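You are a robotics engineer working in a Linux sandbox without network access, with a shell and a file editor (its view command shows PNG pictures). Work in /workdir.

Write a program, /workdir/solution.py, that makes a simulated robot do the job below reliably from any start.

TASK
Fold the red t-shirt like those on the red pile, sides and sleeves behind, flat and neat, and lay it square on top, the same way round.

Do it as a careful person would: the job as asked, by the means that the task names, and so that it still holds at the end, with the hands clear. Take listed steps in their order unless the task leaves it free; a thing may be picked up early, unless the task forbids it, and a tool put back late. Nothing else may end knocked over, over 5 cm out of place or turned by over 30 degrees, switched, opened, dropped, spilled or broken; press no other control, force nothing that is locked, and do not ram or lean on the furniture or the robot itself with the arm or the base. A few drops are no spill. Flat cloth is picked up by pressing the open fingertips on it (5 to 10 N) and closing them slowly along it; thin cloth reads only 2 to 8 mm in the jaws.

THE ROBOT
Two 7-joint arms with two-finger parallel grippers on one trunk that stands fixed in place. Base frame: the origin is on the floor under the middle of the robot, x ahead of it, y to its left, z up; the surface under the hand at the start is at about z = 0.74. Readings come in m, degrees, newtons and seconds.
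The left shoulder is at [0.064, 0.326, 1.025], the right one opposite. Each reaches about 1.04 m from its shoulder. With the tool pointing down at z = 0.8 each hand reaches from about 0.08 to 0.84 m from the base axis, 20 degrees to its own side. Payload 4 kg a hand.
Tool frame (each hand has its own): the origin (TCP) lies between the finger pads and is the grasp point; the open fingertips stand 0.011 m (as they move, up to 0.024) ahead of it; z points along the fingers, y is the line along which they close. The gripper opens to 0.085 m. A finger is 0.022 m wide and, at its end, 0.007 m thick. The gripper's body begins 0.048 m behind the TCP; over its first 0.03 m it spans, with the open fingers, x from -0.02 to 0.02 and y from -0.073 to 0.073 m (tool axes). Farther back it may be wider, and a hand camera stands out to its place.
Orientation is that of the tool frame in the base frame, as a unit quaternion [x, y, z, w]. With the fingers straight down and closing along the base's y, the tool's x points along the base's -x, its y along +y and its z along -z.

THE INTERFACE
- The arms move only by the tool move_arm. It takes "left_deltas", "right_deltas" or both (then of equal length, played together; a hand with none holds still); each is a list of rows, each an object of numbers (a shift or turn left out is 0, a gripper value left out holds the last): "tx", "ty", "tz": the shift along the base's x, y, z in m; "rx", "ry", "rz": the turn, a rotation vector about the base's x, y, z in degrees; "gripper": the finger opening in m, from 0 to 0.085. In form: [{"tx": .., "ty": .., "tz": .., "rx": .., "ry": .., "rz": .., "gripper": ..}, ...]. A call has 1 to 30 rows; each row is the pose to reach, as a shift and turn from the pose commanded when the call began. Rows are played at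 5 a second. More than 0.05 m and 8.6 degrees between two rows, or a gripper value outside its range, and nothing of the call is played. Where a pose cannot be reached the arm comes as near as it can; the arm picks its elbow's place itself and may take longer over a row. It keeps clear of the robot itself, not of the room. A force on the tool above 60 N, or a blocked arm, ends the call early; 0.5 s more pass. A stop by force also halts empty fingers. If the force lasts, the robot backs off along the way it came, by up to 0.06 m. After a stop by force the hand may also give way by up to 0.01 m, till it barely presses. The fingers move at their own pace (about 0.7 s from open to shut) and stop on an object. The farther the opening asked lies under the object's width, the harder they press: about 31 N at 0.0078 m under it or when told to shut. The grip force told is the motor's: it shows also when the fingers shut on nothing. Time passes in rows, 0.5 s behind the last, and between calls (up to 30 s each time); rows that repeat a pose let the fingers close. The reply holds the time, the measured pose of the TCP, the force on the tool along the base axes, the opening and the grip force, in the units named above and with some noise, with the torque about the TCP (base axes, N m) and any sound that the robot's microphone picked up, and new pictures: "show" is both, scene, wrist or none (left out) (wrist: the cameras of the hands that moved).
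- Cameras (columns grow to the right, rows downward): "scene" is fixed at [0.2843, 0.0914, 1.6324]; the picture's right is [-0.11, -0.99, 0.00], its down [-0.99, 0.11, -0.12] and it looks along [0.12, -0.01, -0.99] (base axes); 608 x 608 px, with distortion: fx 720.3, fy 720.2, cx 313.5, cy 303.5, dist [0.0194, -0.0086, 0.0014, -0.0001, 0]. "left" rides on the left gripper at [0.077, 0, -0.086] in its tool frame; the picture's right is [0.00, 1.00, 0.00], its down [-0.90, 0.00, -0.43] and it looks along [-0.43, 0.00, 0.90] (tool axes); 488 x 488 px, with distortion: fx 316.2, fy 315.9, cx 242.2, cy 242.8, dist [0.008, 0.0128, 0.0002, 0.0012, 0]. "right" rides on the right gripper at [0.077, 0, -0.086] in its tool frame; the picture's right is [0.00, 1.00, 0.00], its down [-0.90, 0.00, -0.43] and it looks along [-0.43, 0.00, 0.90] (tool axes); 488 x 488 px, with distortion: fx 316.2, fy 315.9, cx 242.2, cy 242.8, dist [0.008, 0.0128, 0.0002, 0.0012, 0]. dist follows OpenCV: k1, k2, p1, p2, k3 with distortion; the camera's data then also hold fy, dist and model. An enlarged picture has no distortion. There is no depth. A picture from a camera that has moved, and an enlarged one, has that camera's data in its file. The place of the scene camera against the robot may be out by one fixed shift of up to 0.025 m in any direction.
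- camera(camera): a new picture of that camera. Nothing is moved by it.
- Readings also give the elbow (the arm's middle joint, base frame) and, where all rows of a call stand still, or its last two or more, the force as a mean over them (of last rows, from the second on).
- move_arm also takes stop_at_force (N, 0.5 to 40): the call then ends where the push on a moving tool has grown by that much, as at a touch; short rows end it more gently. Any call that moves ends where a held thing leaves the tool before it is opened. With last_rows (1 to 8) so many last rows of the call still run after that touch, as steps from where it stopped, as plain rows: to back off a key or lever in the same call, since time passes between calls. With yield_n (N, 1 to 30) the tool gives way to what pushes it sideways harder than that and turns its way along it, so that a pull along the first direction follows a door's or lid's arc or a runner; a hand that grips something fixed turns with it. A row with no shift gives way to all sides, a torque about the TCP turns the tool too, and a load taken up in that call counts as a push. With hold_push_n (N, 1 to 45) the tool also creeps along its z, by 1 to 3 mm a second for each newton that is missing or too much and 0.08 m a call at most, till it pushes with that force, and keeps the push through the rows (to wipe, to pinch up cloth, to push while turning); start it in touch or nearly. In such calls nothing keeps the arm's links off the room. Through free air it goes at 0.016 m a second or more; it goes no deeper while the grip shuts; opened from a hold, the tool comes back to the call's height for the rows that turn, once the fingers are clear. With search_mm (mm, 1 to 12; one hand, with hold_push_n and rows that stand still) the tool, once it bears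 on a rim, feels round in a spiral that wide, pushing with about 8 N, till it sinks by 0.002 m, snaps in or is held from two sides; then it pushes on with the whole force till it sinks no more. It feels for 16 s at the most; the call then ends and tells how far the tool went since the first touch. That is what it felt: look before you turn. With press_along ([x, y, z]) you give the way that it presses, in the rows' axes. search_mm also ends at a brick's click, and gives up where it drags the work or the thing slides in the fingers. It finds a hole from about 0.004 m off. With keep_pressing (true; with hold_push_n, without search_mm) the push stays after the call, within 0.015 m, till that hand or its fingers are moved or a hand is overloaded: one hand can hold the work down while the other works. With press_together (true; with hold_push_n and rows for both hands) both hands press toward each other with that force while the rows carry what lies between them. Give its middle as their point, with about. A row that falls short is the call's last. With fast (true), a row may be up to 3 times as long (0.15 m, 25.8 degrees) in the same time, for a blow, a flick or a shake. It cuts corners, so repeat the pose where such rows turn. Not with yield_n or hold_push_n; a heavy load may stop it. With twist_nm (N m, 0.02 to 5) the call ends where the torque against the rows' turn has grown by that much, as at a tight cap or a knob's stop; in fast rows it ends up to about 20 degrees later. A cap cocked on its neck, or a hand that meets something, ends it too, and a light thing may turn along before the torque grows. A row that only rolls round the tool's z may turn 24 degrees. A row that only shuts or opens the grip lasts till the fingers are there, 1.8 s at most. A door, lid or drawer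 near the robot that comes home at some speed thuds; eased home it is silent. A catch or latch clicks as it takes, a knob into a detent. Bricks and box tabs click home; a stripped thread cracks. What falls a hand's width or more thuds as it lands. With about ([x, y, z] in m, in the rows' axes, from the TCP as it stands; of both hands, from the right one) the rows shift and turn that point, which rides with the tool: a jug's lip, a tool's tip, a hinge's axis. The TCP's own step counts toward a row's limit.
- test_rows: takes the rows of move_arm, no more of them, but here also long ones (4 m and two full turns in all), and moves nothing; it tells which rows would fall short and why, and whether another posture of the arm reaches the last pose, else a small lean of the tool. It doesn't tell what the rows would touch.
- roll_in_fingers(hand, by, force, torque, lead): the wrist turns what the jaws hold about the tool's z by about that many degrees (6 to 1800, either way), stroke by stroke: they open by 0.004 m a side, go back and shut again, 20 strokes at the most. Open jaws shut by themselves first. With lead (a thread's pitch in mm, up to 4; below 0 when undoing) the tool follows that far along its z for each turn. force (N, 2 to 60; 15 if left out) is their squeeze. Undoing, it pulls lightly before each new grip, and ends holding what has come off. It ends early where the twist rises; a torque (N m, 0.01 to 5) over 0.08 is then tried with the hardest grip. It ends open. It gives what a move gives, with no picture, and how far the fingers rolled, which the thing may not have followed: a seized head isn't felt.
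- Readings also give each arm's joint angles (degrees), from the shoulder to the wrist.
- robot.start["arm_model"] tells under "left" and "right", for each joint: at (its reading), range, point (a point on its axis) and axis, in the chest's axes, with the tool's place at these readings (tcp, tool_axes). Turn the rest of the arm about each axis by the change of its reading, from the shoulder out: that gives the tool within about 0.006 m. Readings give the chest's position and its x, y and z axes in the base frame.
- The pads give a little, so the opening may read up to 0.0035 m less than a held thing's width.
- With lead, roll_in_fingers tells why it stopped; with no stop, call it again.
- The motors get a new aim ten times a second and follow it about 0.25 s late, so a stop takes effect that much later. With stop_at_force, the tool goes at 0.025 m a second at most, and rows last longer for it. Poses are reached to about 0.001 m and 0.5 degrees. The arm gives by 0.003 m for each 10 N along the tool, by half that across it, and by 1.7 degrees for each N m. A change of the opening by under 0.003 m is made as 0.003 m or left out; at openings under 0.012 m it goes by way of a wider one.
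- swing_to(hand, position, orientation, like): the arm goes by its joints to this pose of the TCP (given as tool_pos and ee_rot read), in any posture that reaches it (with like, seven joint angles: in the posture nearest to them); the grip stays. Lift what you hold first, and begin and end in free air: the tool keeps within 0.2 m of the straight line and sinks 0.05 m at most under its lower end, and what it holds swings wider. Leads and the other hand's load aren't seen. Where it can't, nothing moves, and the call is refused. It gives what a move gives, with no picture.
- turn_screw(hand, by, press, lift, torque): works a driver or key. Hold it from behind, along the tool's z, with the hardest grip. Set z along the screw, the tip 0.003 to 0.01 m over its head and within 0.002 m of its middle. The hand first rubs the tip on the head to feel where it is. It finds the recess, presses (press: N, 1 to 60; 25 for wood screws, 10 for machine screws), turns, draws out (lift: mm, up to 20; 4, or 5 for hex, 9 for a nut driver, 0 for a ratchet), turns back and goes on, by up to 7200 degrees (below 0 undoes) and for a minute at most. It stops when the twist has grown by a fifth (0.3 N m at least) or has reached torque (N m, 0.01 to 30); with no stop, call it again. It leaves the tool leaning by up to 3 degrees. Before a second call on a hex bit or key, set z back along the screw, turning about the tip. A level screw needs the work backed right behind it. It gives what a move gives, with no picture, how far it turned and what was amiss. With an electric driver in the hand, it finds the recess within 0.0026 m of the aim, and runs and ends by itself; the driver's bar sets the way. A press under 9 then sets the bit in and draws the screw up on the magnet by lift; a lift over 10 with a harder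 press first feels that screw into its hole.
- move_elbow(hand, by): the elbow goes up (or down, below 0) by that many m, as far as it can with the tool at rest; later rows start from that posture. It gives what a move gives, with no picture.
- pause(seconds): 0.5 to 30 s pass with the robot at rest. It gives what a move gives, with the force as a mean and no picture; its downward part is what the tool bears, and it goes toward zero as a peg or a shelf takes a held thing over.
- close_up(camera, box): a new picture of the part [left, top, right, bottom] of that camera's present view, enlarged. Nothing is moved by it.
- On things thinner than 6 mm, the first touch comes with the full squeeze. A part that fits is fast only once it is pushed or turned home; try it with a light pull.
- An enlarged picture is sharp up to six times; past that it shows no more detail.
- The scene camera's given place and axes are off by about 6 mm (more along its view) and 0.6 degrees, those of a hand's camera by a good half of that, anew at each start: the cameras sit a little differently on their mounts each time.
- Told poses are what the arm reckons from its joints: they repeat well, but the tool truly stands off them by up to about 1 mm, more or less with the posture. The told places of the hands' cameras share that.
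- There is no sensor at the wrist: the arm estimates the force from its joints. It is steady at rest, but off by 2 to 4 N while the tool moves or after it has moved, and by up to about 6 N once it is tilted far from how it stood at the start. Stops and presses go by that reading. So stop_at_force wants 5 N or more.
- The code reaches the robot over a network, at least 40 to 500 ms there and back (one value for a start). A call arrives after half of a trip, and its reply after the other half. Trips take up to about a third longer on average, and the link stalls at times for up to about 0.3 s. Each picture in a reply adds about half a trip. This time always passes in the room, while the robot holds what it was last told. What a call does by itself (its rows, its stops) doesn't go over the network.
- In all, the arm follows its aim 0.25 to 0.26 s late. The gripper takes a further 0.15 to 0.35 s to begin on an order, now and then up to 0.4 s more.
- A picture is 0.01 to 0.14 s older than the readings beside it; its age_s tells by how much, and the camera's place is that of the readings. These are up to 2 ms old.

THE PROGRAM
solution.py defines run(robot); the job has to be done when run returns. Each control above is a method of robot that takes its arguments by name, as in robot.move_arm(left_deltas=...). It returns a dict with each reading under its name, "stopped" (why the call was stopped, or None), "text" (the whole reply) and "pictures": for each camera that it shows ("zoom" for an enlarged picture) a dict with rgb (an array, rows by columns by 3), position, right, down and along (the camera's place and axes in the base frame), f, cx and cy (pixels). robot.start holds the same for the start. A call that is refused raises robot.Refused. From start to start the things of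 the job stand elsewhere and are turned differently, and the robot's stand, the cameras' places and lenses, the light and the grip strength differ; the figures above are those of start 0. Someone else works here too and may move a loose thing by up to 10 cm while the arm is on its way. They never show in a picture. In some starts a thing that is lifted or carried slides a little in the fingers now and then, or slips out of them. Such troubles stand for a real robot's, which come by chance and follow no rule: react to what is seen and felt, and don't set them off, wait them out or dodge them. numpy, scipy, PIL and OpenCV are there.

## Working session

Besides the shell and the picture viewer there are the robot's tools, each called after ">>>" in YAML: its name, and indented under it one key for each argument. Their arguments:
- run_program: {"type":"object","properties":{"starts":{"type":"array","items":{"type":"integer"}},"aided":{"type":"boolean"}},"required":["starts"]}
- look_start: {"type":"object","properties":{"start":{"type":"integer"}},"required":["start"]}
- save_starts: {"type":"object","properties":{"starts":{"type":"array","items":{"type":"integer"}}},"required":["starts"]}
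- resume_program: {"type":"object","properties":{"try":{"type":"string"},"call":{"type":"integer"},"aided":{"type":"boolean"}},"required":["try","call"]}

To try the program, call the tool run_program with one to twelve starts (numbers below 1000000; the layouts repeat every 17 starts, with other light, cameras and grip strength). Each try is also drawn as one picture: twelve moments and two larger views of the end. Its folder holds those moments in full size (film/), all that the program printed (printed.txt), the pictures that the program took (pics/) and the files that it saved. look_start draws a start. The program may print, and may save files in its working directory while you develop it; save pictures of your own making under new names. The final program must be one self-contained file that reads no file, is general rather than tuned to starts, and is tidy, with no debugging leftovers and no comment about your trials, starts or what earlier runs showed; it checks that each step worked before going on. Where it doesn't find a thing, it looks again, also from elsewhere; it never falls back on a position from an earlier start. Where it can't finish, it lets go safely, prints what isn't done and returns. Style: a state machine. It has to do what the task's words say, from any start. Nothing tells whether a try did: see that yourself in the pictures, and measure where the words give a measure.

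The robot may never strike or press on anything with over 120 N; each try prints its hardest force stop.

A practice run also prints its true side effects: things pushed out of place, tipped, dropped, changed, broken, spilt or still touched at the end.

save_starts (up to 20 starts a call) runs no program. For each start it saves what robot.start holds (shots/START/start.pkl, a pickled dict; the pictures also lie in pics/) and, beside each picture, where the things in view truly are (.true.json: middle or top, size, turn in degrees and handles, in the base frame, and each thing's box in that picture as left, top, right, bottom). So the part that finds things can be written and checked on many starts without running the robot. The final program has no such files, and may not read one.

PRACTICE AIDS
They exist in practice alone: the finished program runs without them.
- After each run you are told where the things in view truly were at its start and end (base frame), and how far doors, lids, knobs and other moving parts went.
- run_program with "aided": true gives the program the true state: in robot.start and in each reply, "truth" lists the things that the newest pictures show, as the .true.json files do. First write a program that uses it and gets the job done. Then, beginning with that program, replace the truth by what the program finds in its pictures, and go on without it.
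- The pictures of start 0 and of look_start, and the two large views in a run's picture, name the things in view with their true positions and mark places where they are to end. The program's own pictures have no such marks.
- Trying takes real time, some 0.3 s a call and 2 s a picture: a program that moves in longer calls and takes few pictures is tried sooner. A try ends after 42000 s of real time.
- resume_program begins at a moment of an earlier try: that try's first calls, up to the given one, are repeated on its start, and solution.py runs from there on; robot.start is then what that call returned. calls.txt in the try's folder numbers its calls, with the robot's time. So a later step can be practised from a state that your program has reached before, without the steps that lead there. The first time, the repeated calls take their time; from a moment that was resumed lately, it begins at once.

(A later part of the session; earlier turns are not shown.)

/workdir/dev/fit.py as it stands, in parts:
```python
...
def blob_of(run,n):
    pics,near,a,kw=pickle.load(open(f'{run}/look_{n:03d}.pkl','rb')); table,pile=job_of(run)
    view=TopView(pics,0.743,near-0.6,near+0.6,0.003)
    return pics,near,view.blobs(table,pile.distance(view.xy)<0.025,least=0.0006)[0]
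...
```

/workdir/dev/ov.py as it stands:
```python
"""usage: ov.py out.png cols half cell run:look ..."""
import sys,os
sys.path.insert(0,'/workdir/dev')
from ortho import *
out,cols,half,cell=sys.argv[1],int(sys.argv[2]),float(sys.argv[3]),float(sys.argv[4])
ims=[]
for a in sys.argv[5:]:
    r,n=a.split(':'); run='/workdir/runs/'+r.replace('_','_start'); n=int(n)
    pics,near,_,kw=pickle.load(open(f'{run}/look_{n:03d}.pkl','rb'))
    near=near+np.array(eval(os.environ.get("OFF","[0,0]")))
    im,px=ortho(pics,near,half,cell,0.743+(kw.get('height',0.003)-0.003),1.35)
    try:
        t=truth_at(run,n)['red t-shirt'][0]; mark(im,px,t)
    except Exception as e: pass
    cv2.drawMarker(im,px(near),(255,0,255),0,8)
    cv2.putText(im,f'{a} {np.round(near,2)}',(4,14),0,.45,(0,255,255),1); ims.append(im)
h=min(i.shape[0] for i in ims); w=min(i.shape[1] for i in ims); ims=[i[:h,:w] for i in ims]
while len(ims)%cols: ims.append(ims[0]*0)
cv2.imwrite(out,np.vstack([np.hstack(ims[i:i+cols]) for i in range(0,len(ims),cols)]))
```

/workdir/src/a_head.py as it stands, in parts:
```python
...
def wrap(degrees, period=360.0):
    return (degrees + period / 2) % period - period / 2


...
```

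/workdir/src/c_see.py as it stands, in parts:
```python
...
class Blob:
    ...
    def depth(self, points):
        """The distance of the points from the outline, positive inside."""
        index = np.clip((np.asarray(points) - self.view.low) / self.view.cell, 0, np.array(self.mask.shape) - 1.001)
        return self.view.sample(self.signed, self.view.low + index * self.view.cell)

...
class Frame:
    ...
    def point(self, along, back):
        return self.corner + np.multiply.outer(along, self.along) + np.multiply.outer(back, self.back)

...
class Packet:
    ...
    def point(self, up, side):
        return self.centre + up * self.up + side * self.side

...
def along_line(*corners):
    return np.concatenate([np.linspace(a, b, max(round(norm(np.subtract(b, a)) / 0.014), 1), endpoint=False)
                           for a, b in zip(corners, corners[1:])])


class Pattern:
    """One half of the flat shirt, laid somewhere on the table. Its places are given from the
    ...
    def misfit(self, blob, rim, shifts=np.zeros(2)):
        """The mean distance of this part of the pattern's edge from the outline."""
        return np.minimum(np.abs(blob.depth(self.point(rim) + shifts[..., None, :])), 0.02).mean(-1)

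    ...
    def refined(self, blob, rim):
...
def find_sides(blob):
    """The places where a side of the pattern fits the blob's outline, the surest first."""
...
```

View /tmp/b.png

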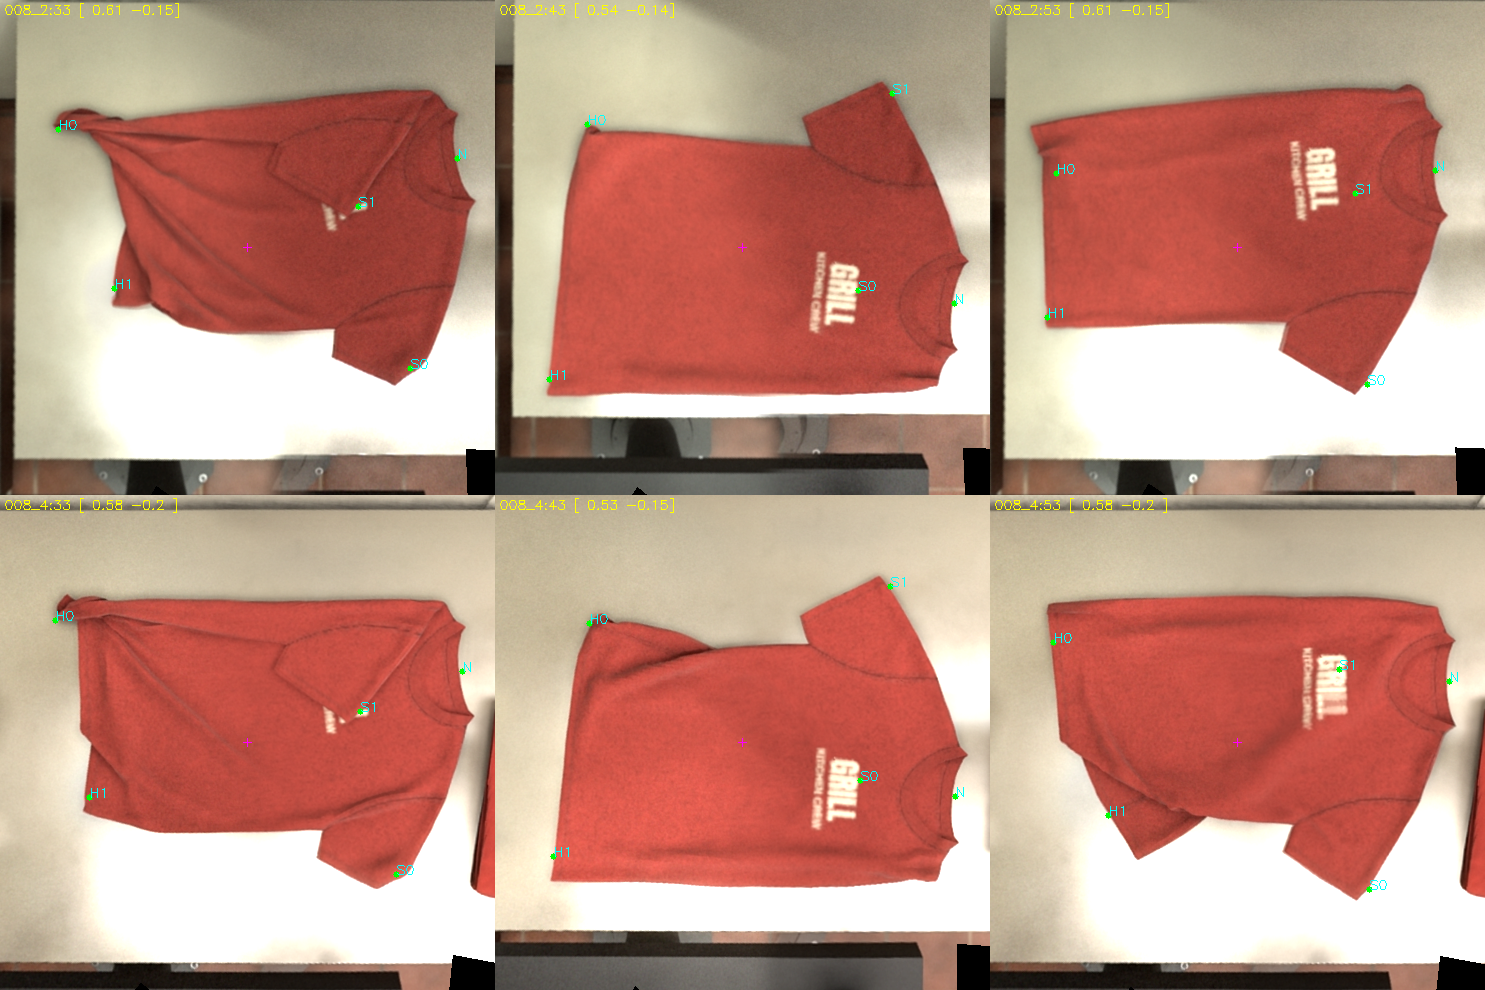

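View /tmp/c.png

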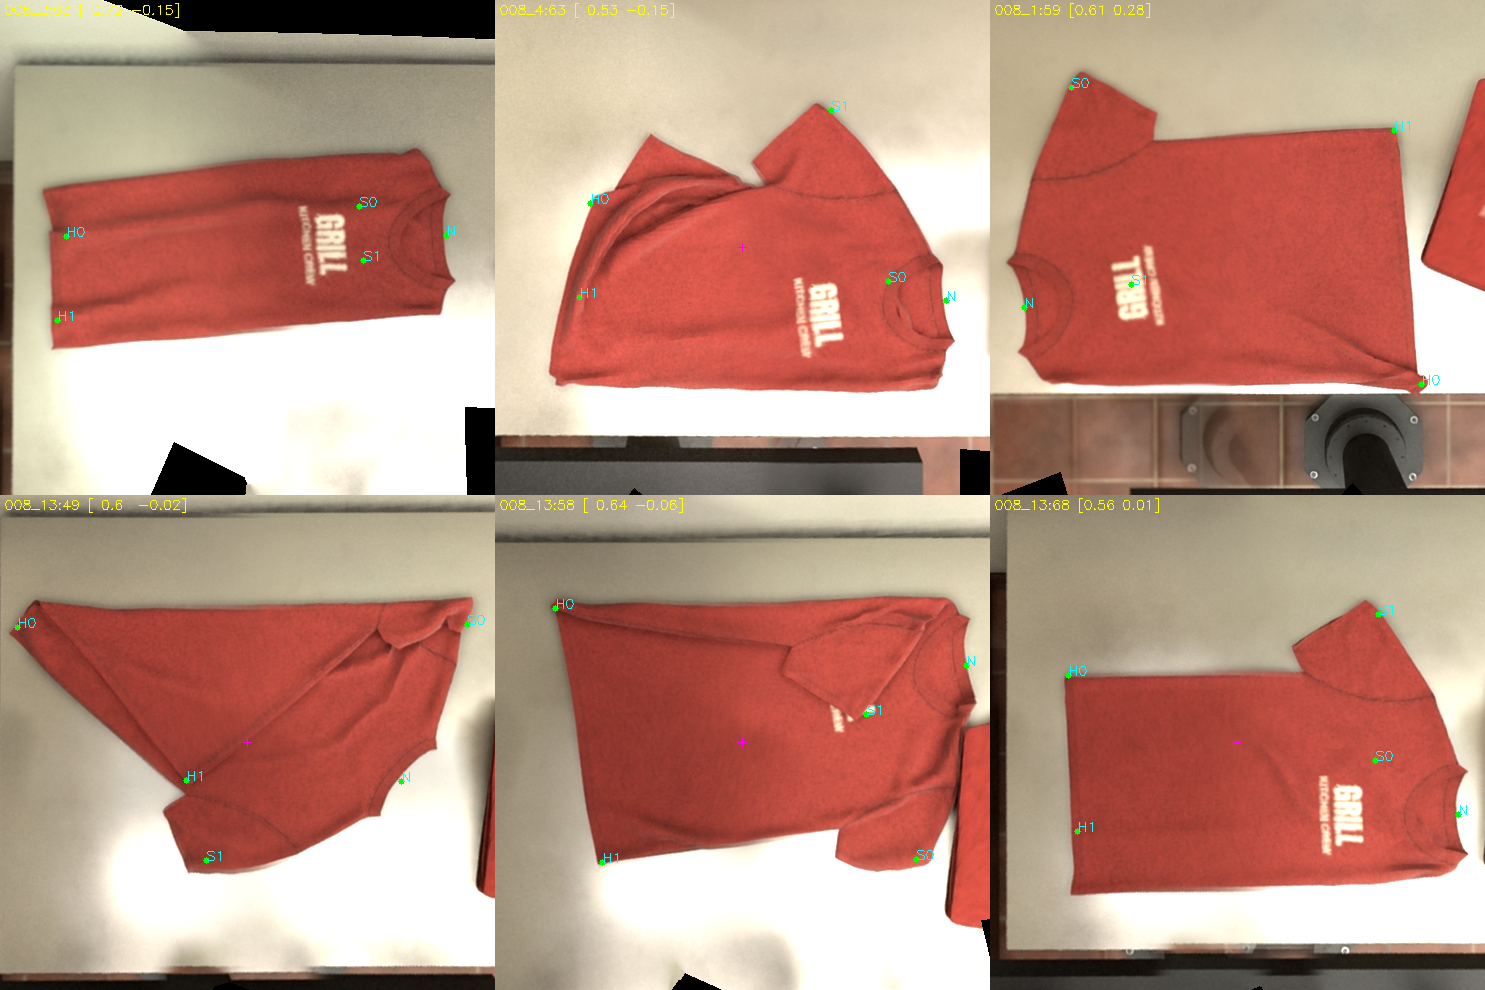

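```bash
cd /workdir; sed -n '/^43 /,/^57 /p' runs/008_start2/log.txt | cut -c1-235; echo; sed -n '/^58 /,/^68 /p' runs/008_start13/log.txt | cut -c1-235; ls runs/008_start13/pics | tail -30 | tr '\n' ' '
```

```text
43 150.7s/4873 move3 l[0.3829,0.0604,1.2196] w84.9 F[-1.1,0.0,0.5] g0 J[32,9,-9,66,2,96,-1] r[0.3794,-0.341,1.2203] w85.1 F[-0.9,0.1,1.0] g0 J[37,-8,32,81,5,95,-6] 
      T neck[0.445,-0.502,0.742] own[[0.75,0.122,0.748],[0.316,0.186,0.742],[0.468,-0.339,0.741],[0.802,-0.397,0.75]] top0.767 open0.85
   sides [(4.6, True, -96, -6), (13.1, True, -97, 173), (14.9, True, -75, -165)] print 0.0067 area 0.296
   pinch {'left': ([0.638, 0.131], -95), 'right': ([0.587, -0.474], 85)} {}
44 155.3s/4919 move8 l[0.6374,0.1302,0.7776] w40.0 F[0.0,0.5,-0.9] g0 J[14,57,-11,67,11,57,69] r[0.587,-0.4737,0.7762] w40.0 F[-0.3,-1.3,0.2] g0 J[9,56,44,85,-43,57,-48] 
45 157.2s/5003 move6F l[0.6385,0.1313,0.7648] w40.0 F[-0.1,1.4,1.5] g0 J[14,58,-11,67,11,56,69] stopped in row 5 (left hand): the force on the tool changed by as much
46 159.1s/5093 move6F r[0.5882,-0.4744,0.765] w40.0 F[0.3,-0.6,1.4] g0 J[8,57,44,85,-44,56,-47] stopped in row 5 (right hand): the force on the tool changed by as muc
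47 162.6s/5263 move7 l[0.639,0.1306,0.7669] w3.2 F[-0.8,-0.5,2.8] g36 J[14,58,-11,67,11,56,69] r[0.5879,-0.4742,0.7665] w3.7 F[-0.7,-0.5,3.9] g32 J[8,56,44,86,-44,56,-47] 
== lay_by_side
   lane (np.float64(1.0), 0.622, 0.53, 0.85) [ 0.831 -0.129] 4 travel 0.53
48 166.3s/5399 move9 l[0.2786,0.1381,1.2679] w3.2 F[-0.7,-0.3,-1.4] g36 J[18,-6,-18,71,-3,106,48] r[0.3273,-0.4786,1.2678] w3.7 F[-0.9,0.4,-2.6] g32 J[34,-9,50,71,9,106,-67] 
      T neck[0.335,-0.513,1.117] own[[0.311,0.13,1.154],[0.311,0.161,0.915],[0.371,-0.366,0.765],[0.34,-0.39,1.054]] top1.26 open0.12
49 168.3s/5436 move1F l[0.2779,0.1391,1.2702] w3.2 F[-0.3,-1.6,-2.0] g36 J[19,-6,-18,71,-2,106,48] r[0.3258,-0.4821,1.27] w3.7 F[-1.0,1.0,-0.7] g32 J[36,-9,52,70,10,107,-66] 
      T neck[0.325,-0.517,1.119] own[[0.305,0.13,1.155],[0.283,0.159,0.916],[0.327,-0.37,0.766],[0.34,-0.389,1.058]] top1.262 open0.1
   tension 1.3 span 0.623
50 173.4s/5606 move15 l[0.8059,0.1803,0.7746] w3.2 F[-0.4,-0.2,-2.3] g36 J[10,75,-10,26,10,71,72] r[0.8557,-0.4392,0.7764] w3.7 F[-0.1,1.0,1.1] g32 J[1,77,46,27,-48,68,-66] 
      T neck[0.743,-0.485,0.742] own[[0.738,0.164,0.742],[0.492,0.176,0.742],[0.379,-0.367,0.741],[0.704,-0.349,0.741]] top0.773 open0.76
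51 175.7s/5687 move6 l[0.7981,0.1828,0.8729] w35.2 F[-1.6,0.3,-1.7] g0 J[9,66,-10,27,10,77,72] r[0.8406,-0.4367,0.8717] w34.7 F[0.3,-1.6,-1.2] g0 J[2,69,49,29,-49,75,-66] 
      T neck[0.742,-0.484,0.742] own[[0.737,0.161,0.742],[0.492,0.176,0.742],[0.379,-0.367,0.741],[0.703,-0.348,0.741]] top0.769 open0.77
== inspect
52 179.0s/5698 move7 l[0.6631,0.0952,1.2213] w85.1 F[-2.4,-0.6,-3.2] g0 J[20,37,-3,25,2,96,0] r[0.6906,-0.3468,1.2207] w84.9 F[-1.3,-1.6,1.9] g0 J[10,38,44,27,-33,101,9] 
      T neck[0.742,-0.484,0.742] own[[0.737,0.161,0.742],[0.492,0.176,0.742],[0.379,-0.367,0.741],[0.703,-0.348,0.741]] top0.769 open0.77
53 181.9s/5707 move2 l[0.4538,0.0543,1.2196] w85.1 F[-1.4,1.3,-0.5] g0 J[30,18,-8,54,3,98,-2] r[0.45,-0.3448,1.2205] w84.9 F[-0.3,-0.9,1.4] g0 J[41,4,48,72,-4,95,5] 
      T neck[0.742,-0.484,0.742] own[[0.737,0.161,0.742],[0.492,0.176,0.742],[0.379,-0.367,0.741],[0.703,-0.348,0.741]] top0.769 open0.77
   sides [(4.3, True, -87, -177), (17.1, True, -106, -16), (17.7, True, -68, -158)] print 0.0069 area 0.266
   first fold 0.003 [-0.034 -0.027 -0.019 -0.015 -0.009 -0.004 -0.002 -0.001  0.    -0.005] 0.009
   pinch {'left': ([0.551, 0.158], -85), 'right': ([0.606, -0.456], 95)} {}
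54 186.0s/5731 move7 l[0.5509,0.1584,0.7784] w40.0 F[-1.8,-0.8,-0.3] g0 J[12,47,-12,90,13,44,55] r[0.6055,-0.455,0.7766] w40.0 F[-0.5,-1.1,0.8] g0 J[13,59,50,82,-49,62,-38] 
55 187.9s/5760 move6F l[0.5521,0.1574,0.765] w40.5 F[-0.9,-1.3,1.1] g0 J[12,49,-12,90,14,43,55] stopped in row 5 (left hand): the force on the tool changed by as much
56 189.8s/5811 move6F r[0.606,-0.4566,0.7647] w40.0 F[0.8,-0.7,1.9] g0 J[12,60,50,82,-49,61,-37] stopped in row 5 (right hand): the force on the tool changed by as muc
57 193.2s/5923 move7 l[0.5526,0.1572,0.7664] w2.8 F[-1.1,-0.3,4.1] g36 J[12,48,-12,90,13,43,55] r[0.6062,-0.455,0.7661] w3.7 F[-1.5,0.0,5.6] g32 J[13,60,50,82,-49,61,-38] 

58 183.9s/5852 move2 l[0.4849,0.1378,1.2182] w84.9 F[-1.2,1.3,-0.3] g0 J[24,15,0,58,0,97,0] r[0.4822,-0.2623,1.2199] w85.2 F[-1.6,-0.9,-1.6] g0 J[27,10,24,65,-5,96,4] 
      T neck[0.773,-0.445,0.744] own[[0.871,0.254,0.759],[0.438,0.175,0.742],[0.444,-0.36,0.741],[0.69,-0.274,0.745]] top0.774 open0.79
   sides [(13.1, True, -85, -175), (16.4, False, 74, 164), (17.3, True, -103, 167)] print 0.001 area 0.275
   pinch {'left': ([0.548, 0.182], -80), 'right': ([0.645, -0.394], 100)} {}
59 187.9s/5879 move8 l[0.5466,0.1814,0.7787] w39.6 F[-0.4,0.0,-2.1] g0 J[11,46,-9,92,9,42,56] r[0.6442,-0.3943,0.7773] w39.9 F[-0.9,-0.9,-0.5] g0 J[11,57,35,75,-34,59,-51] 
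60 189.4s/5915 move6F l[0.5491,0.1822,0.7654] w39.9 F[-0.7,0.8,2.3] g0 J[11,47,-9,92,10,41,56] stopped in row 4 (left hand): the force on the tool changed by as much
61 191.0s/5974 move6F r[0.6452,-0.3941,0.7649] w39.9 F[-1.1,-0.3,1.4] g0 J[11,58,35,75,-35,58,-51] stopped in row 5 (right hand): the force on the tool changed by as muc
62 195.0s/6129 move7 l[0.5477,0.183,0.7671] w3.9 F[0.6,1.3,2.1] g30 J[11,47,-9,93,10,41,56] r[0.6455,-0.3936,0.7666] w3.6 F[-1.1,-0.2,3.7] g30 J[11,58,35,75,-35,58,-51] 
== lay_by_side
   lane (np.float64(-1.0), 0.622, 0.53, 0.85) [0.338 0.014] 0 travel 0.53
63 199.1s/6239 move9 l[0.8701,0.3056,1.2679] w3.6 F[0.1,0.6,-3.7] g30 J[0,41,-8,27,7,60,87] r[0.8647,-0.2876,1.2682] w3.6 F[-1.6,-0.4,-1.8] g30 J[13,42,41,28,-37,65,-84] 
      T neck[0.886,-0.354,1.149] own[[0.858,0.311,0.903],[0.881,0.318,1.157],[0.847,-0.226,1.024],[0.888,-0.206,0.813]] top1.262 open0.12
64 200.4s/6268 move2F l[0.8708,0.3179,1.2691] w3.6 F[-0.3,-1.9,-2.2] g29 J[-1,41,-8,26,7,61,88] r[0.8652,-0.3003,1.2706] w3.6 F[-0.9,1.8,-1.0] g30 J[12,42,41,27,-37,65,-83] 
      T neck[0.887,-0.362,1.15] own[[0.889,0.307,0.905],[0.882,0.321,1.161],[0.862,-0.22,1.033],[0.919,-0.207,0.819]] top1.266 open0.09
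   tension 1.8 span 0.618
65 204.6s/6359 move15 l[0.3417,0.3265,0.7765] w3.6 F[0.9,-3.3,-0.6] g30 J[-4,30,-6,137,12,14,78] r[0.3346,-0.2985,0.7754] w3.3 F[-0.6,1.5,0.7] g30 J[24,30,23,139,-43,17,-52] 
      T neck[0.431,-0.359,0.743] own[[0.691,0.307,0.742],[0.421,0.323,0.742],[0.524,-0.218,0.742],[0.775,-0.225,0.75]] top0.769 open0.72
66 207.4s/6409 move6 l[0.3398,0.3261,0.8748] w35.7 F[0.7,0.6,-0.1] g0 J[-10,13,-13,130,6,38,83] r[0.3357,-0.2975,0.8738] w35.1 F[-1.5,-0.4,-0.2] g0 J[46,15,48,132,-18,39,-76] 
      T neck[0.435,-0.363,0.745] own[[0.672,0.299,0.742],[0.407,0.284,0.743],[0.527,-0.223,0.741],[0.775,-0.227,0.75]] top0.766 open0.72
== inspect
67 210.2s/6416 move8 l[0.6599,0.2211,1.2202] w85.2 F[-0.3,2.1,-2.2] g0 J[10,35,-1,26,1,101,0] r[0.6582,-0.2026,1.22] w85.2 F[-1.8,-1.2,-0.3] g0 J[16,36,14,25,-10,103,3] 
      T neck[0.435,-0.363,0.745] own[[0.672,0.299,0.742],[0.407,0.284,0.743],[0.527,-0.223,0.741],[0.775,-0.227,0.75]] top0.766 open0.72
68 212.8s/6424 move3 l[0.4029,0.2135,1.2188] w84.9 F[0.0,0.1,-0.7] g0 J[13,0,-6,75,0,94,0] r[0.3985,-0.1867,1.22] w85.2 F[-2.1,0.1,0.0] g0 J[30,1,7,75,0,94,1] 
066_scene.json 066_scene.png 067_scene.json 067_scene.png 068_scene.json 068_scene.png 069_left.json 069_left.png 069_right.json 069_right.png 070_left.json 070_left.png 070_right.json 070_right.png 076_scene.json 076_scene.png 077_scene.json 077_scene.png 078_scene.json 078_scene.png 079_scene.json 079_scene.png 080_left.json 080_left.png 080_right.json 080_right.png 081_left.json 081_left.png 081_right.json 081_right.png 
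```

```bash
cd /workdir; OFF="[0.1,0.3]" python3 dev/ov.py /tmp/b.png 3 0.2 0.0008 008_2:43 008_2:53 008_2:63; OFF="[-0.1,0.25]" python3 dev/ov.py /tmp/c.png 3 0.2 0.0008 008_13:58 008_13:68 008_4:33; python3 -c "
import cv2,numpy as np
cv2.imwrite('/tmp/a.png',np.vstack([cv2.imread('/tmp/b.png')[:498,:1494],cv2.imread('/tmp/c.png')[:498,:1494]]))"; grep -B1 -A2 SETB runs/008_start10/log.txt | cut -c1-330;  grep -B12 SETB runs/008_start10/log.txt | grep -v ' T ' | cut -c1-250
```

```text
      T neck[0.444,-0.308,0.84] own[[0.45,0.203,0.743],[0.469,-0.178,0.742],[0.439,-0.366,1.111],[0.593,-0.062,0.741]] top1.157 open0.24
SETBACK the cloth slipped out of the left hand
45 137.3s/4543 move8 l[0.3897,0.33,1.1897] w85.1 F[3.2,-1.4,0.2] g0 J[-24,-4,-21,85,-2,90,2] 
      T neck[0.449,-0.31,0.84] own[[0.45,0.203,0.743],[0.469,-0.178,0.742],[0.437,-0.367,1.111],[0.593,-0.062,0.741]] top1.156 open0.24
   pinch {'left': ([0.496, 0.227], -96)} {'thick': 0.004}
41 122.8s/3960 move2 l[0.4956,0.2267,0.7787] w40.0 F[-0.2,-0.3,0.4] g0 J[-1,42,-22,105,24,37,61] 
42 124.5s/4028 move6F l[0.4958,0.2266,0.7647] w40.0 F[0.3,1.6,0.9] g0 J[-1,44,-21,105,25,35,61] stopped in row 5 (left hand): the force on the tool changed by as much
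43 132.5s/4356 move7 l[0.4961,0.226,0.7664] w7.9 F[0.3,1.5,4.3] g2 J[0,44,-21,105,25,36,60] 
== lay_diagonal
   lane (1, 0.68, 0.53, 0.76) [ 0.823 -0.001] 0 travel 0.48
44 134.2s/4426 move8 l[0.423,0.2717,1.021] w0.0 F[0.7,0.3,-0.8] g22 J[-18,12,-32,100,7,70,77] r[0.432,-0.3365,1.1696] w3.2 F[1.1,-2.0,-0.9] g27 J[12,8,16,75,-2,97,94] stopped in row 5 (left hand): the held thing left the tool; the comman
SETBACK the cloth slipped out of the left hand
```

View /tmp/a.png

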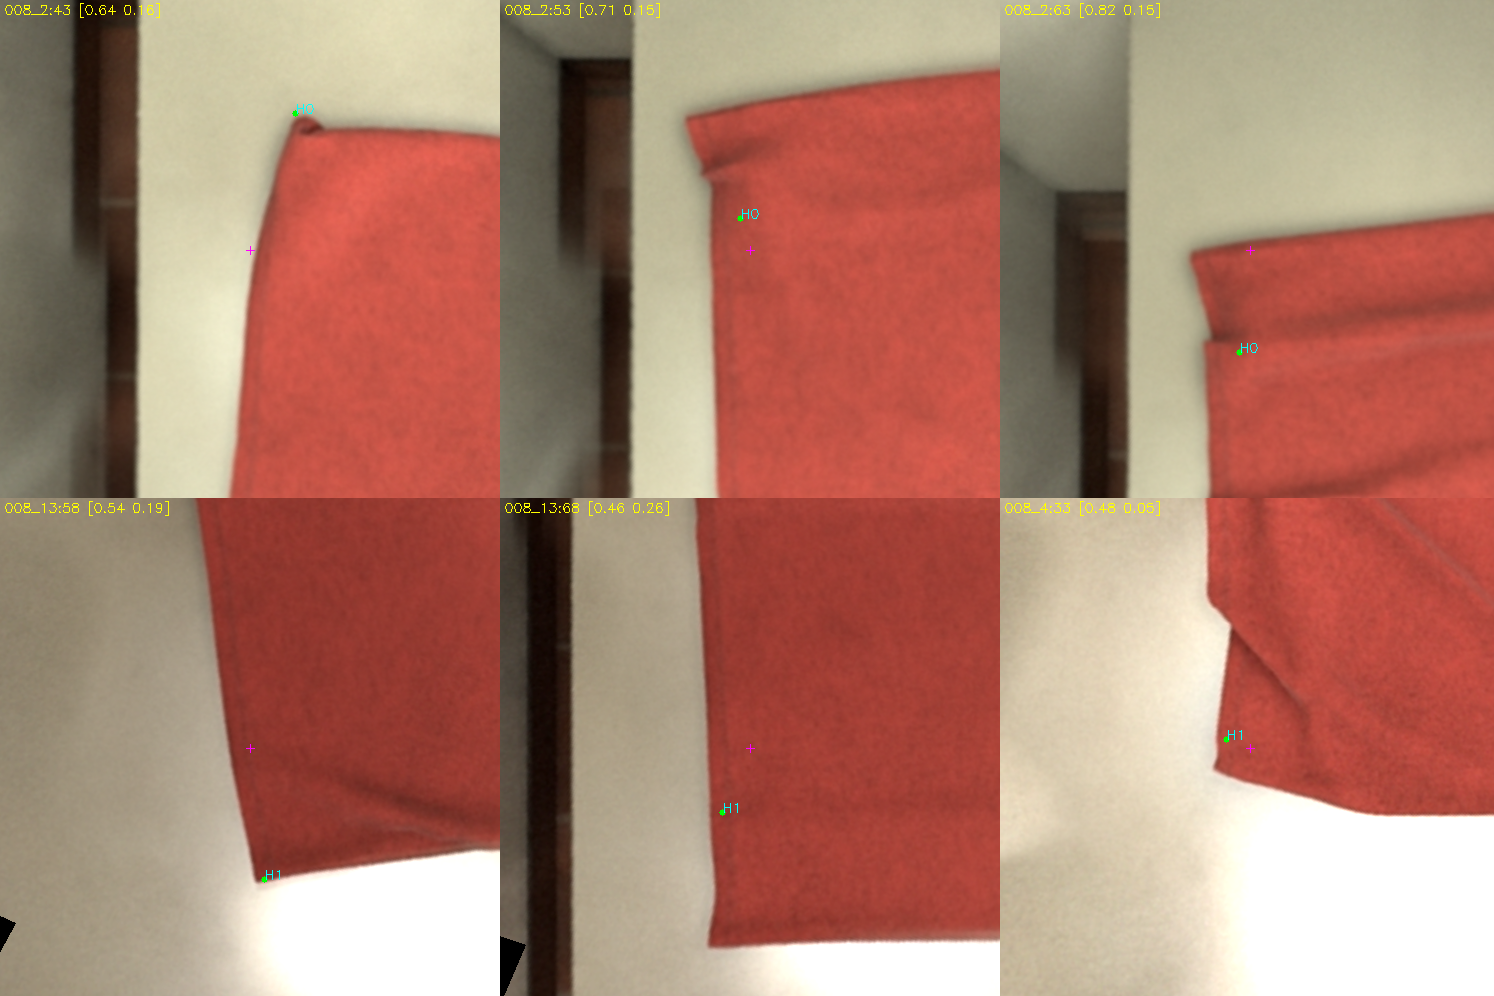

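```bash
cd /workdir; cat > /tmp/p3.py <<'E'
import sys
sys.path.insert(0,'/workdir/dev')
from fit import *
LONG=along_line((-0.06,0.0),Pattern.HEM,(0.25,0.38))
for a,q in (('2:43','g'),('2:53','g'),('13:58','g'),('13:68','g'),('1:59','g'),('10:67','?'),('4:43','b'),('4:33','b'),('2:33','b'),('4:53','b'),('4:63','b')):
    r,n=a.split(':'); pics,near,b=blob_of('/workdir/runs/008_start'+r,int(n))
    s=find_sides(b)[0]
    if s.foot is None: print(a,q,'no foot',round(s.doubt*1e3,1)); continue
    f=s.foot.refined(b,LONG)
    d=np.abs(b.depth(f.point(LONG)))
    print(a,q,round(s.doubt*1e3,1),'short',round(1e3*s.foot.misfit(b,Pattern.FOOT),1),'long',round(1e3*f.misfit(b,LONG),1),'p90',round(1e3*np.percentile(d,90),1),'angle',round(wrap(f.angle-s.top.angle),1),'shoulder off',((f.point(Pattern.SHOULDER)-s.top.point(Pattern.SHOULDER))@np.array([f.out,f.up]).T).round(3))
E
python3 /tmp/p3.py; python3 dev/ov.py /tmp/c.png 4 0.42 0.0022 008_1:49 008_3:49 008_9:49 008_10:67 008_0:49 008_11:49 008_12:48 008_14:49; grep -A4 -m1 '== lay_diagonal' runs/008_start0/log.txt | cut -c1-220
```

```text
2:43 g 4.7 short 3.6 long 2.7 p90 7.7 angle 0.6 shoulder off [-0.007  0.004]
2:53 g 4.1 short 0.9 long 1.2 p90 2.3 angle -1.7 shoulder off [-0.007 -0.001]
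13:58 g 12.8 short 1.1 long 1.4 p90 2.4 angle 3.0 shoulder off [0.012 0.011]
13:68 g 4.0 short 1.3 long 1.4 p90 2.7 angle 1.8 shoulder off [-0.003  0.01 ]
1:59 g 5.7 short 1.6 long 1.9 p90 4.0 angle -5.7 shoulder off [ 0.013 -0.004]
10:67 ? no foot 7.1
4:43 b 4.8 short 2.8 long 4.5 p90 11.8 angle -2.7 shoulder off [-0.033  0.019]
4:33 b no foot 6.1
2:33 b no foot 7.8
4:53 b no foot 8.7
4:63 b no foot 9.8
== lay_diagonal
   lane (1, 0.68, 0.53, 0.76) [0.792 0.18 ] 0 travel 0.5
17 57.2s/1917 move8 l[0.2932,0.5191,1.2689] w2.9 F[1.2,-0.4,-0.1] g6 J[-45,-4,-5,70,-1,106,130] r[0.2893,-0.1528,1.2684] w3.6 F[1.0,2.3,-1.7] g28 J[-26,-8,-48,70,-8,107,64] 
      T neck[0.301,-0.053,0.912] own[[0.296,0.526,1.245],[0.269,0.249,0.872],[0.292,-0.173,1.252],[0.313,0.285,0.745]] top1.265 open0.18
18 58.1s/1958 move1F l[0.2938,0.522,1.2702] w2.9 F[2.6,2.2,-0.6] g7 J[-46,-4,-5,69,-1,106,131] r[0.2904,-0.1586,1.27] w3.6 F[1.4,0.1,-0.5] g27 J[-26,-8,-47,70,-9,107,65] 
```

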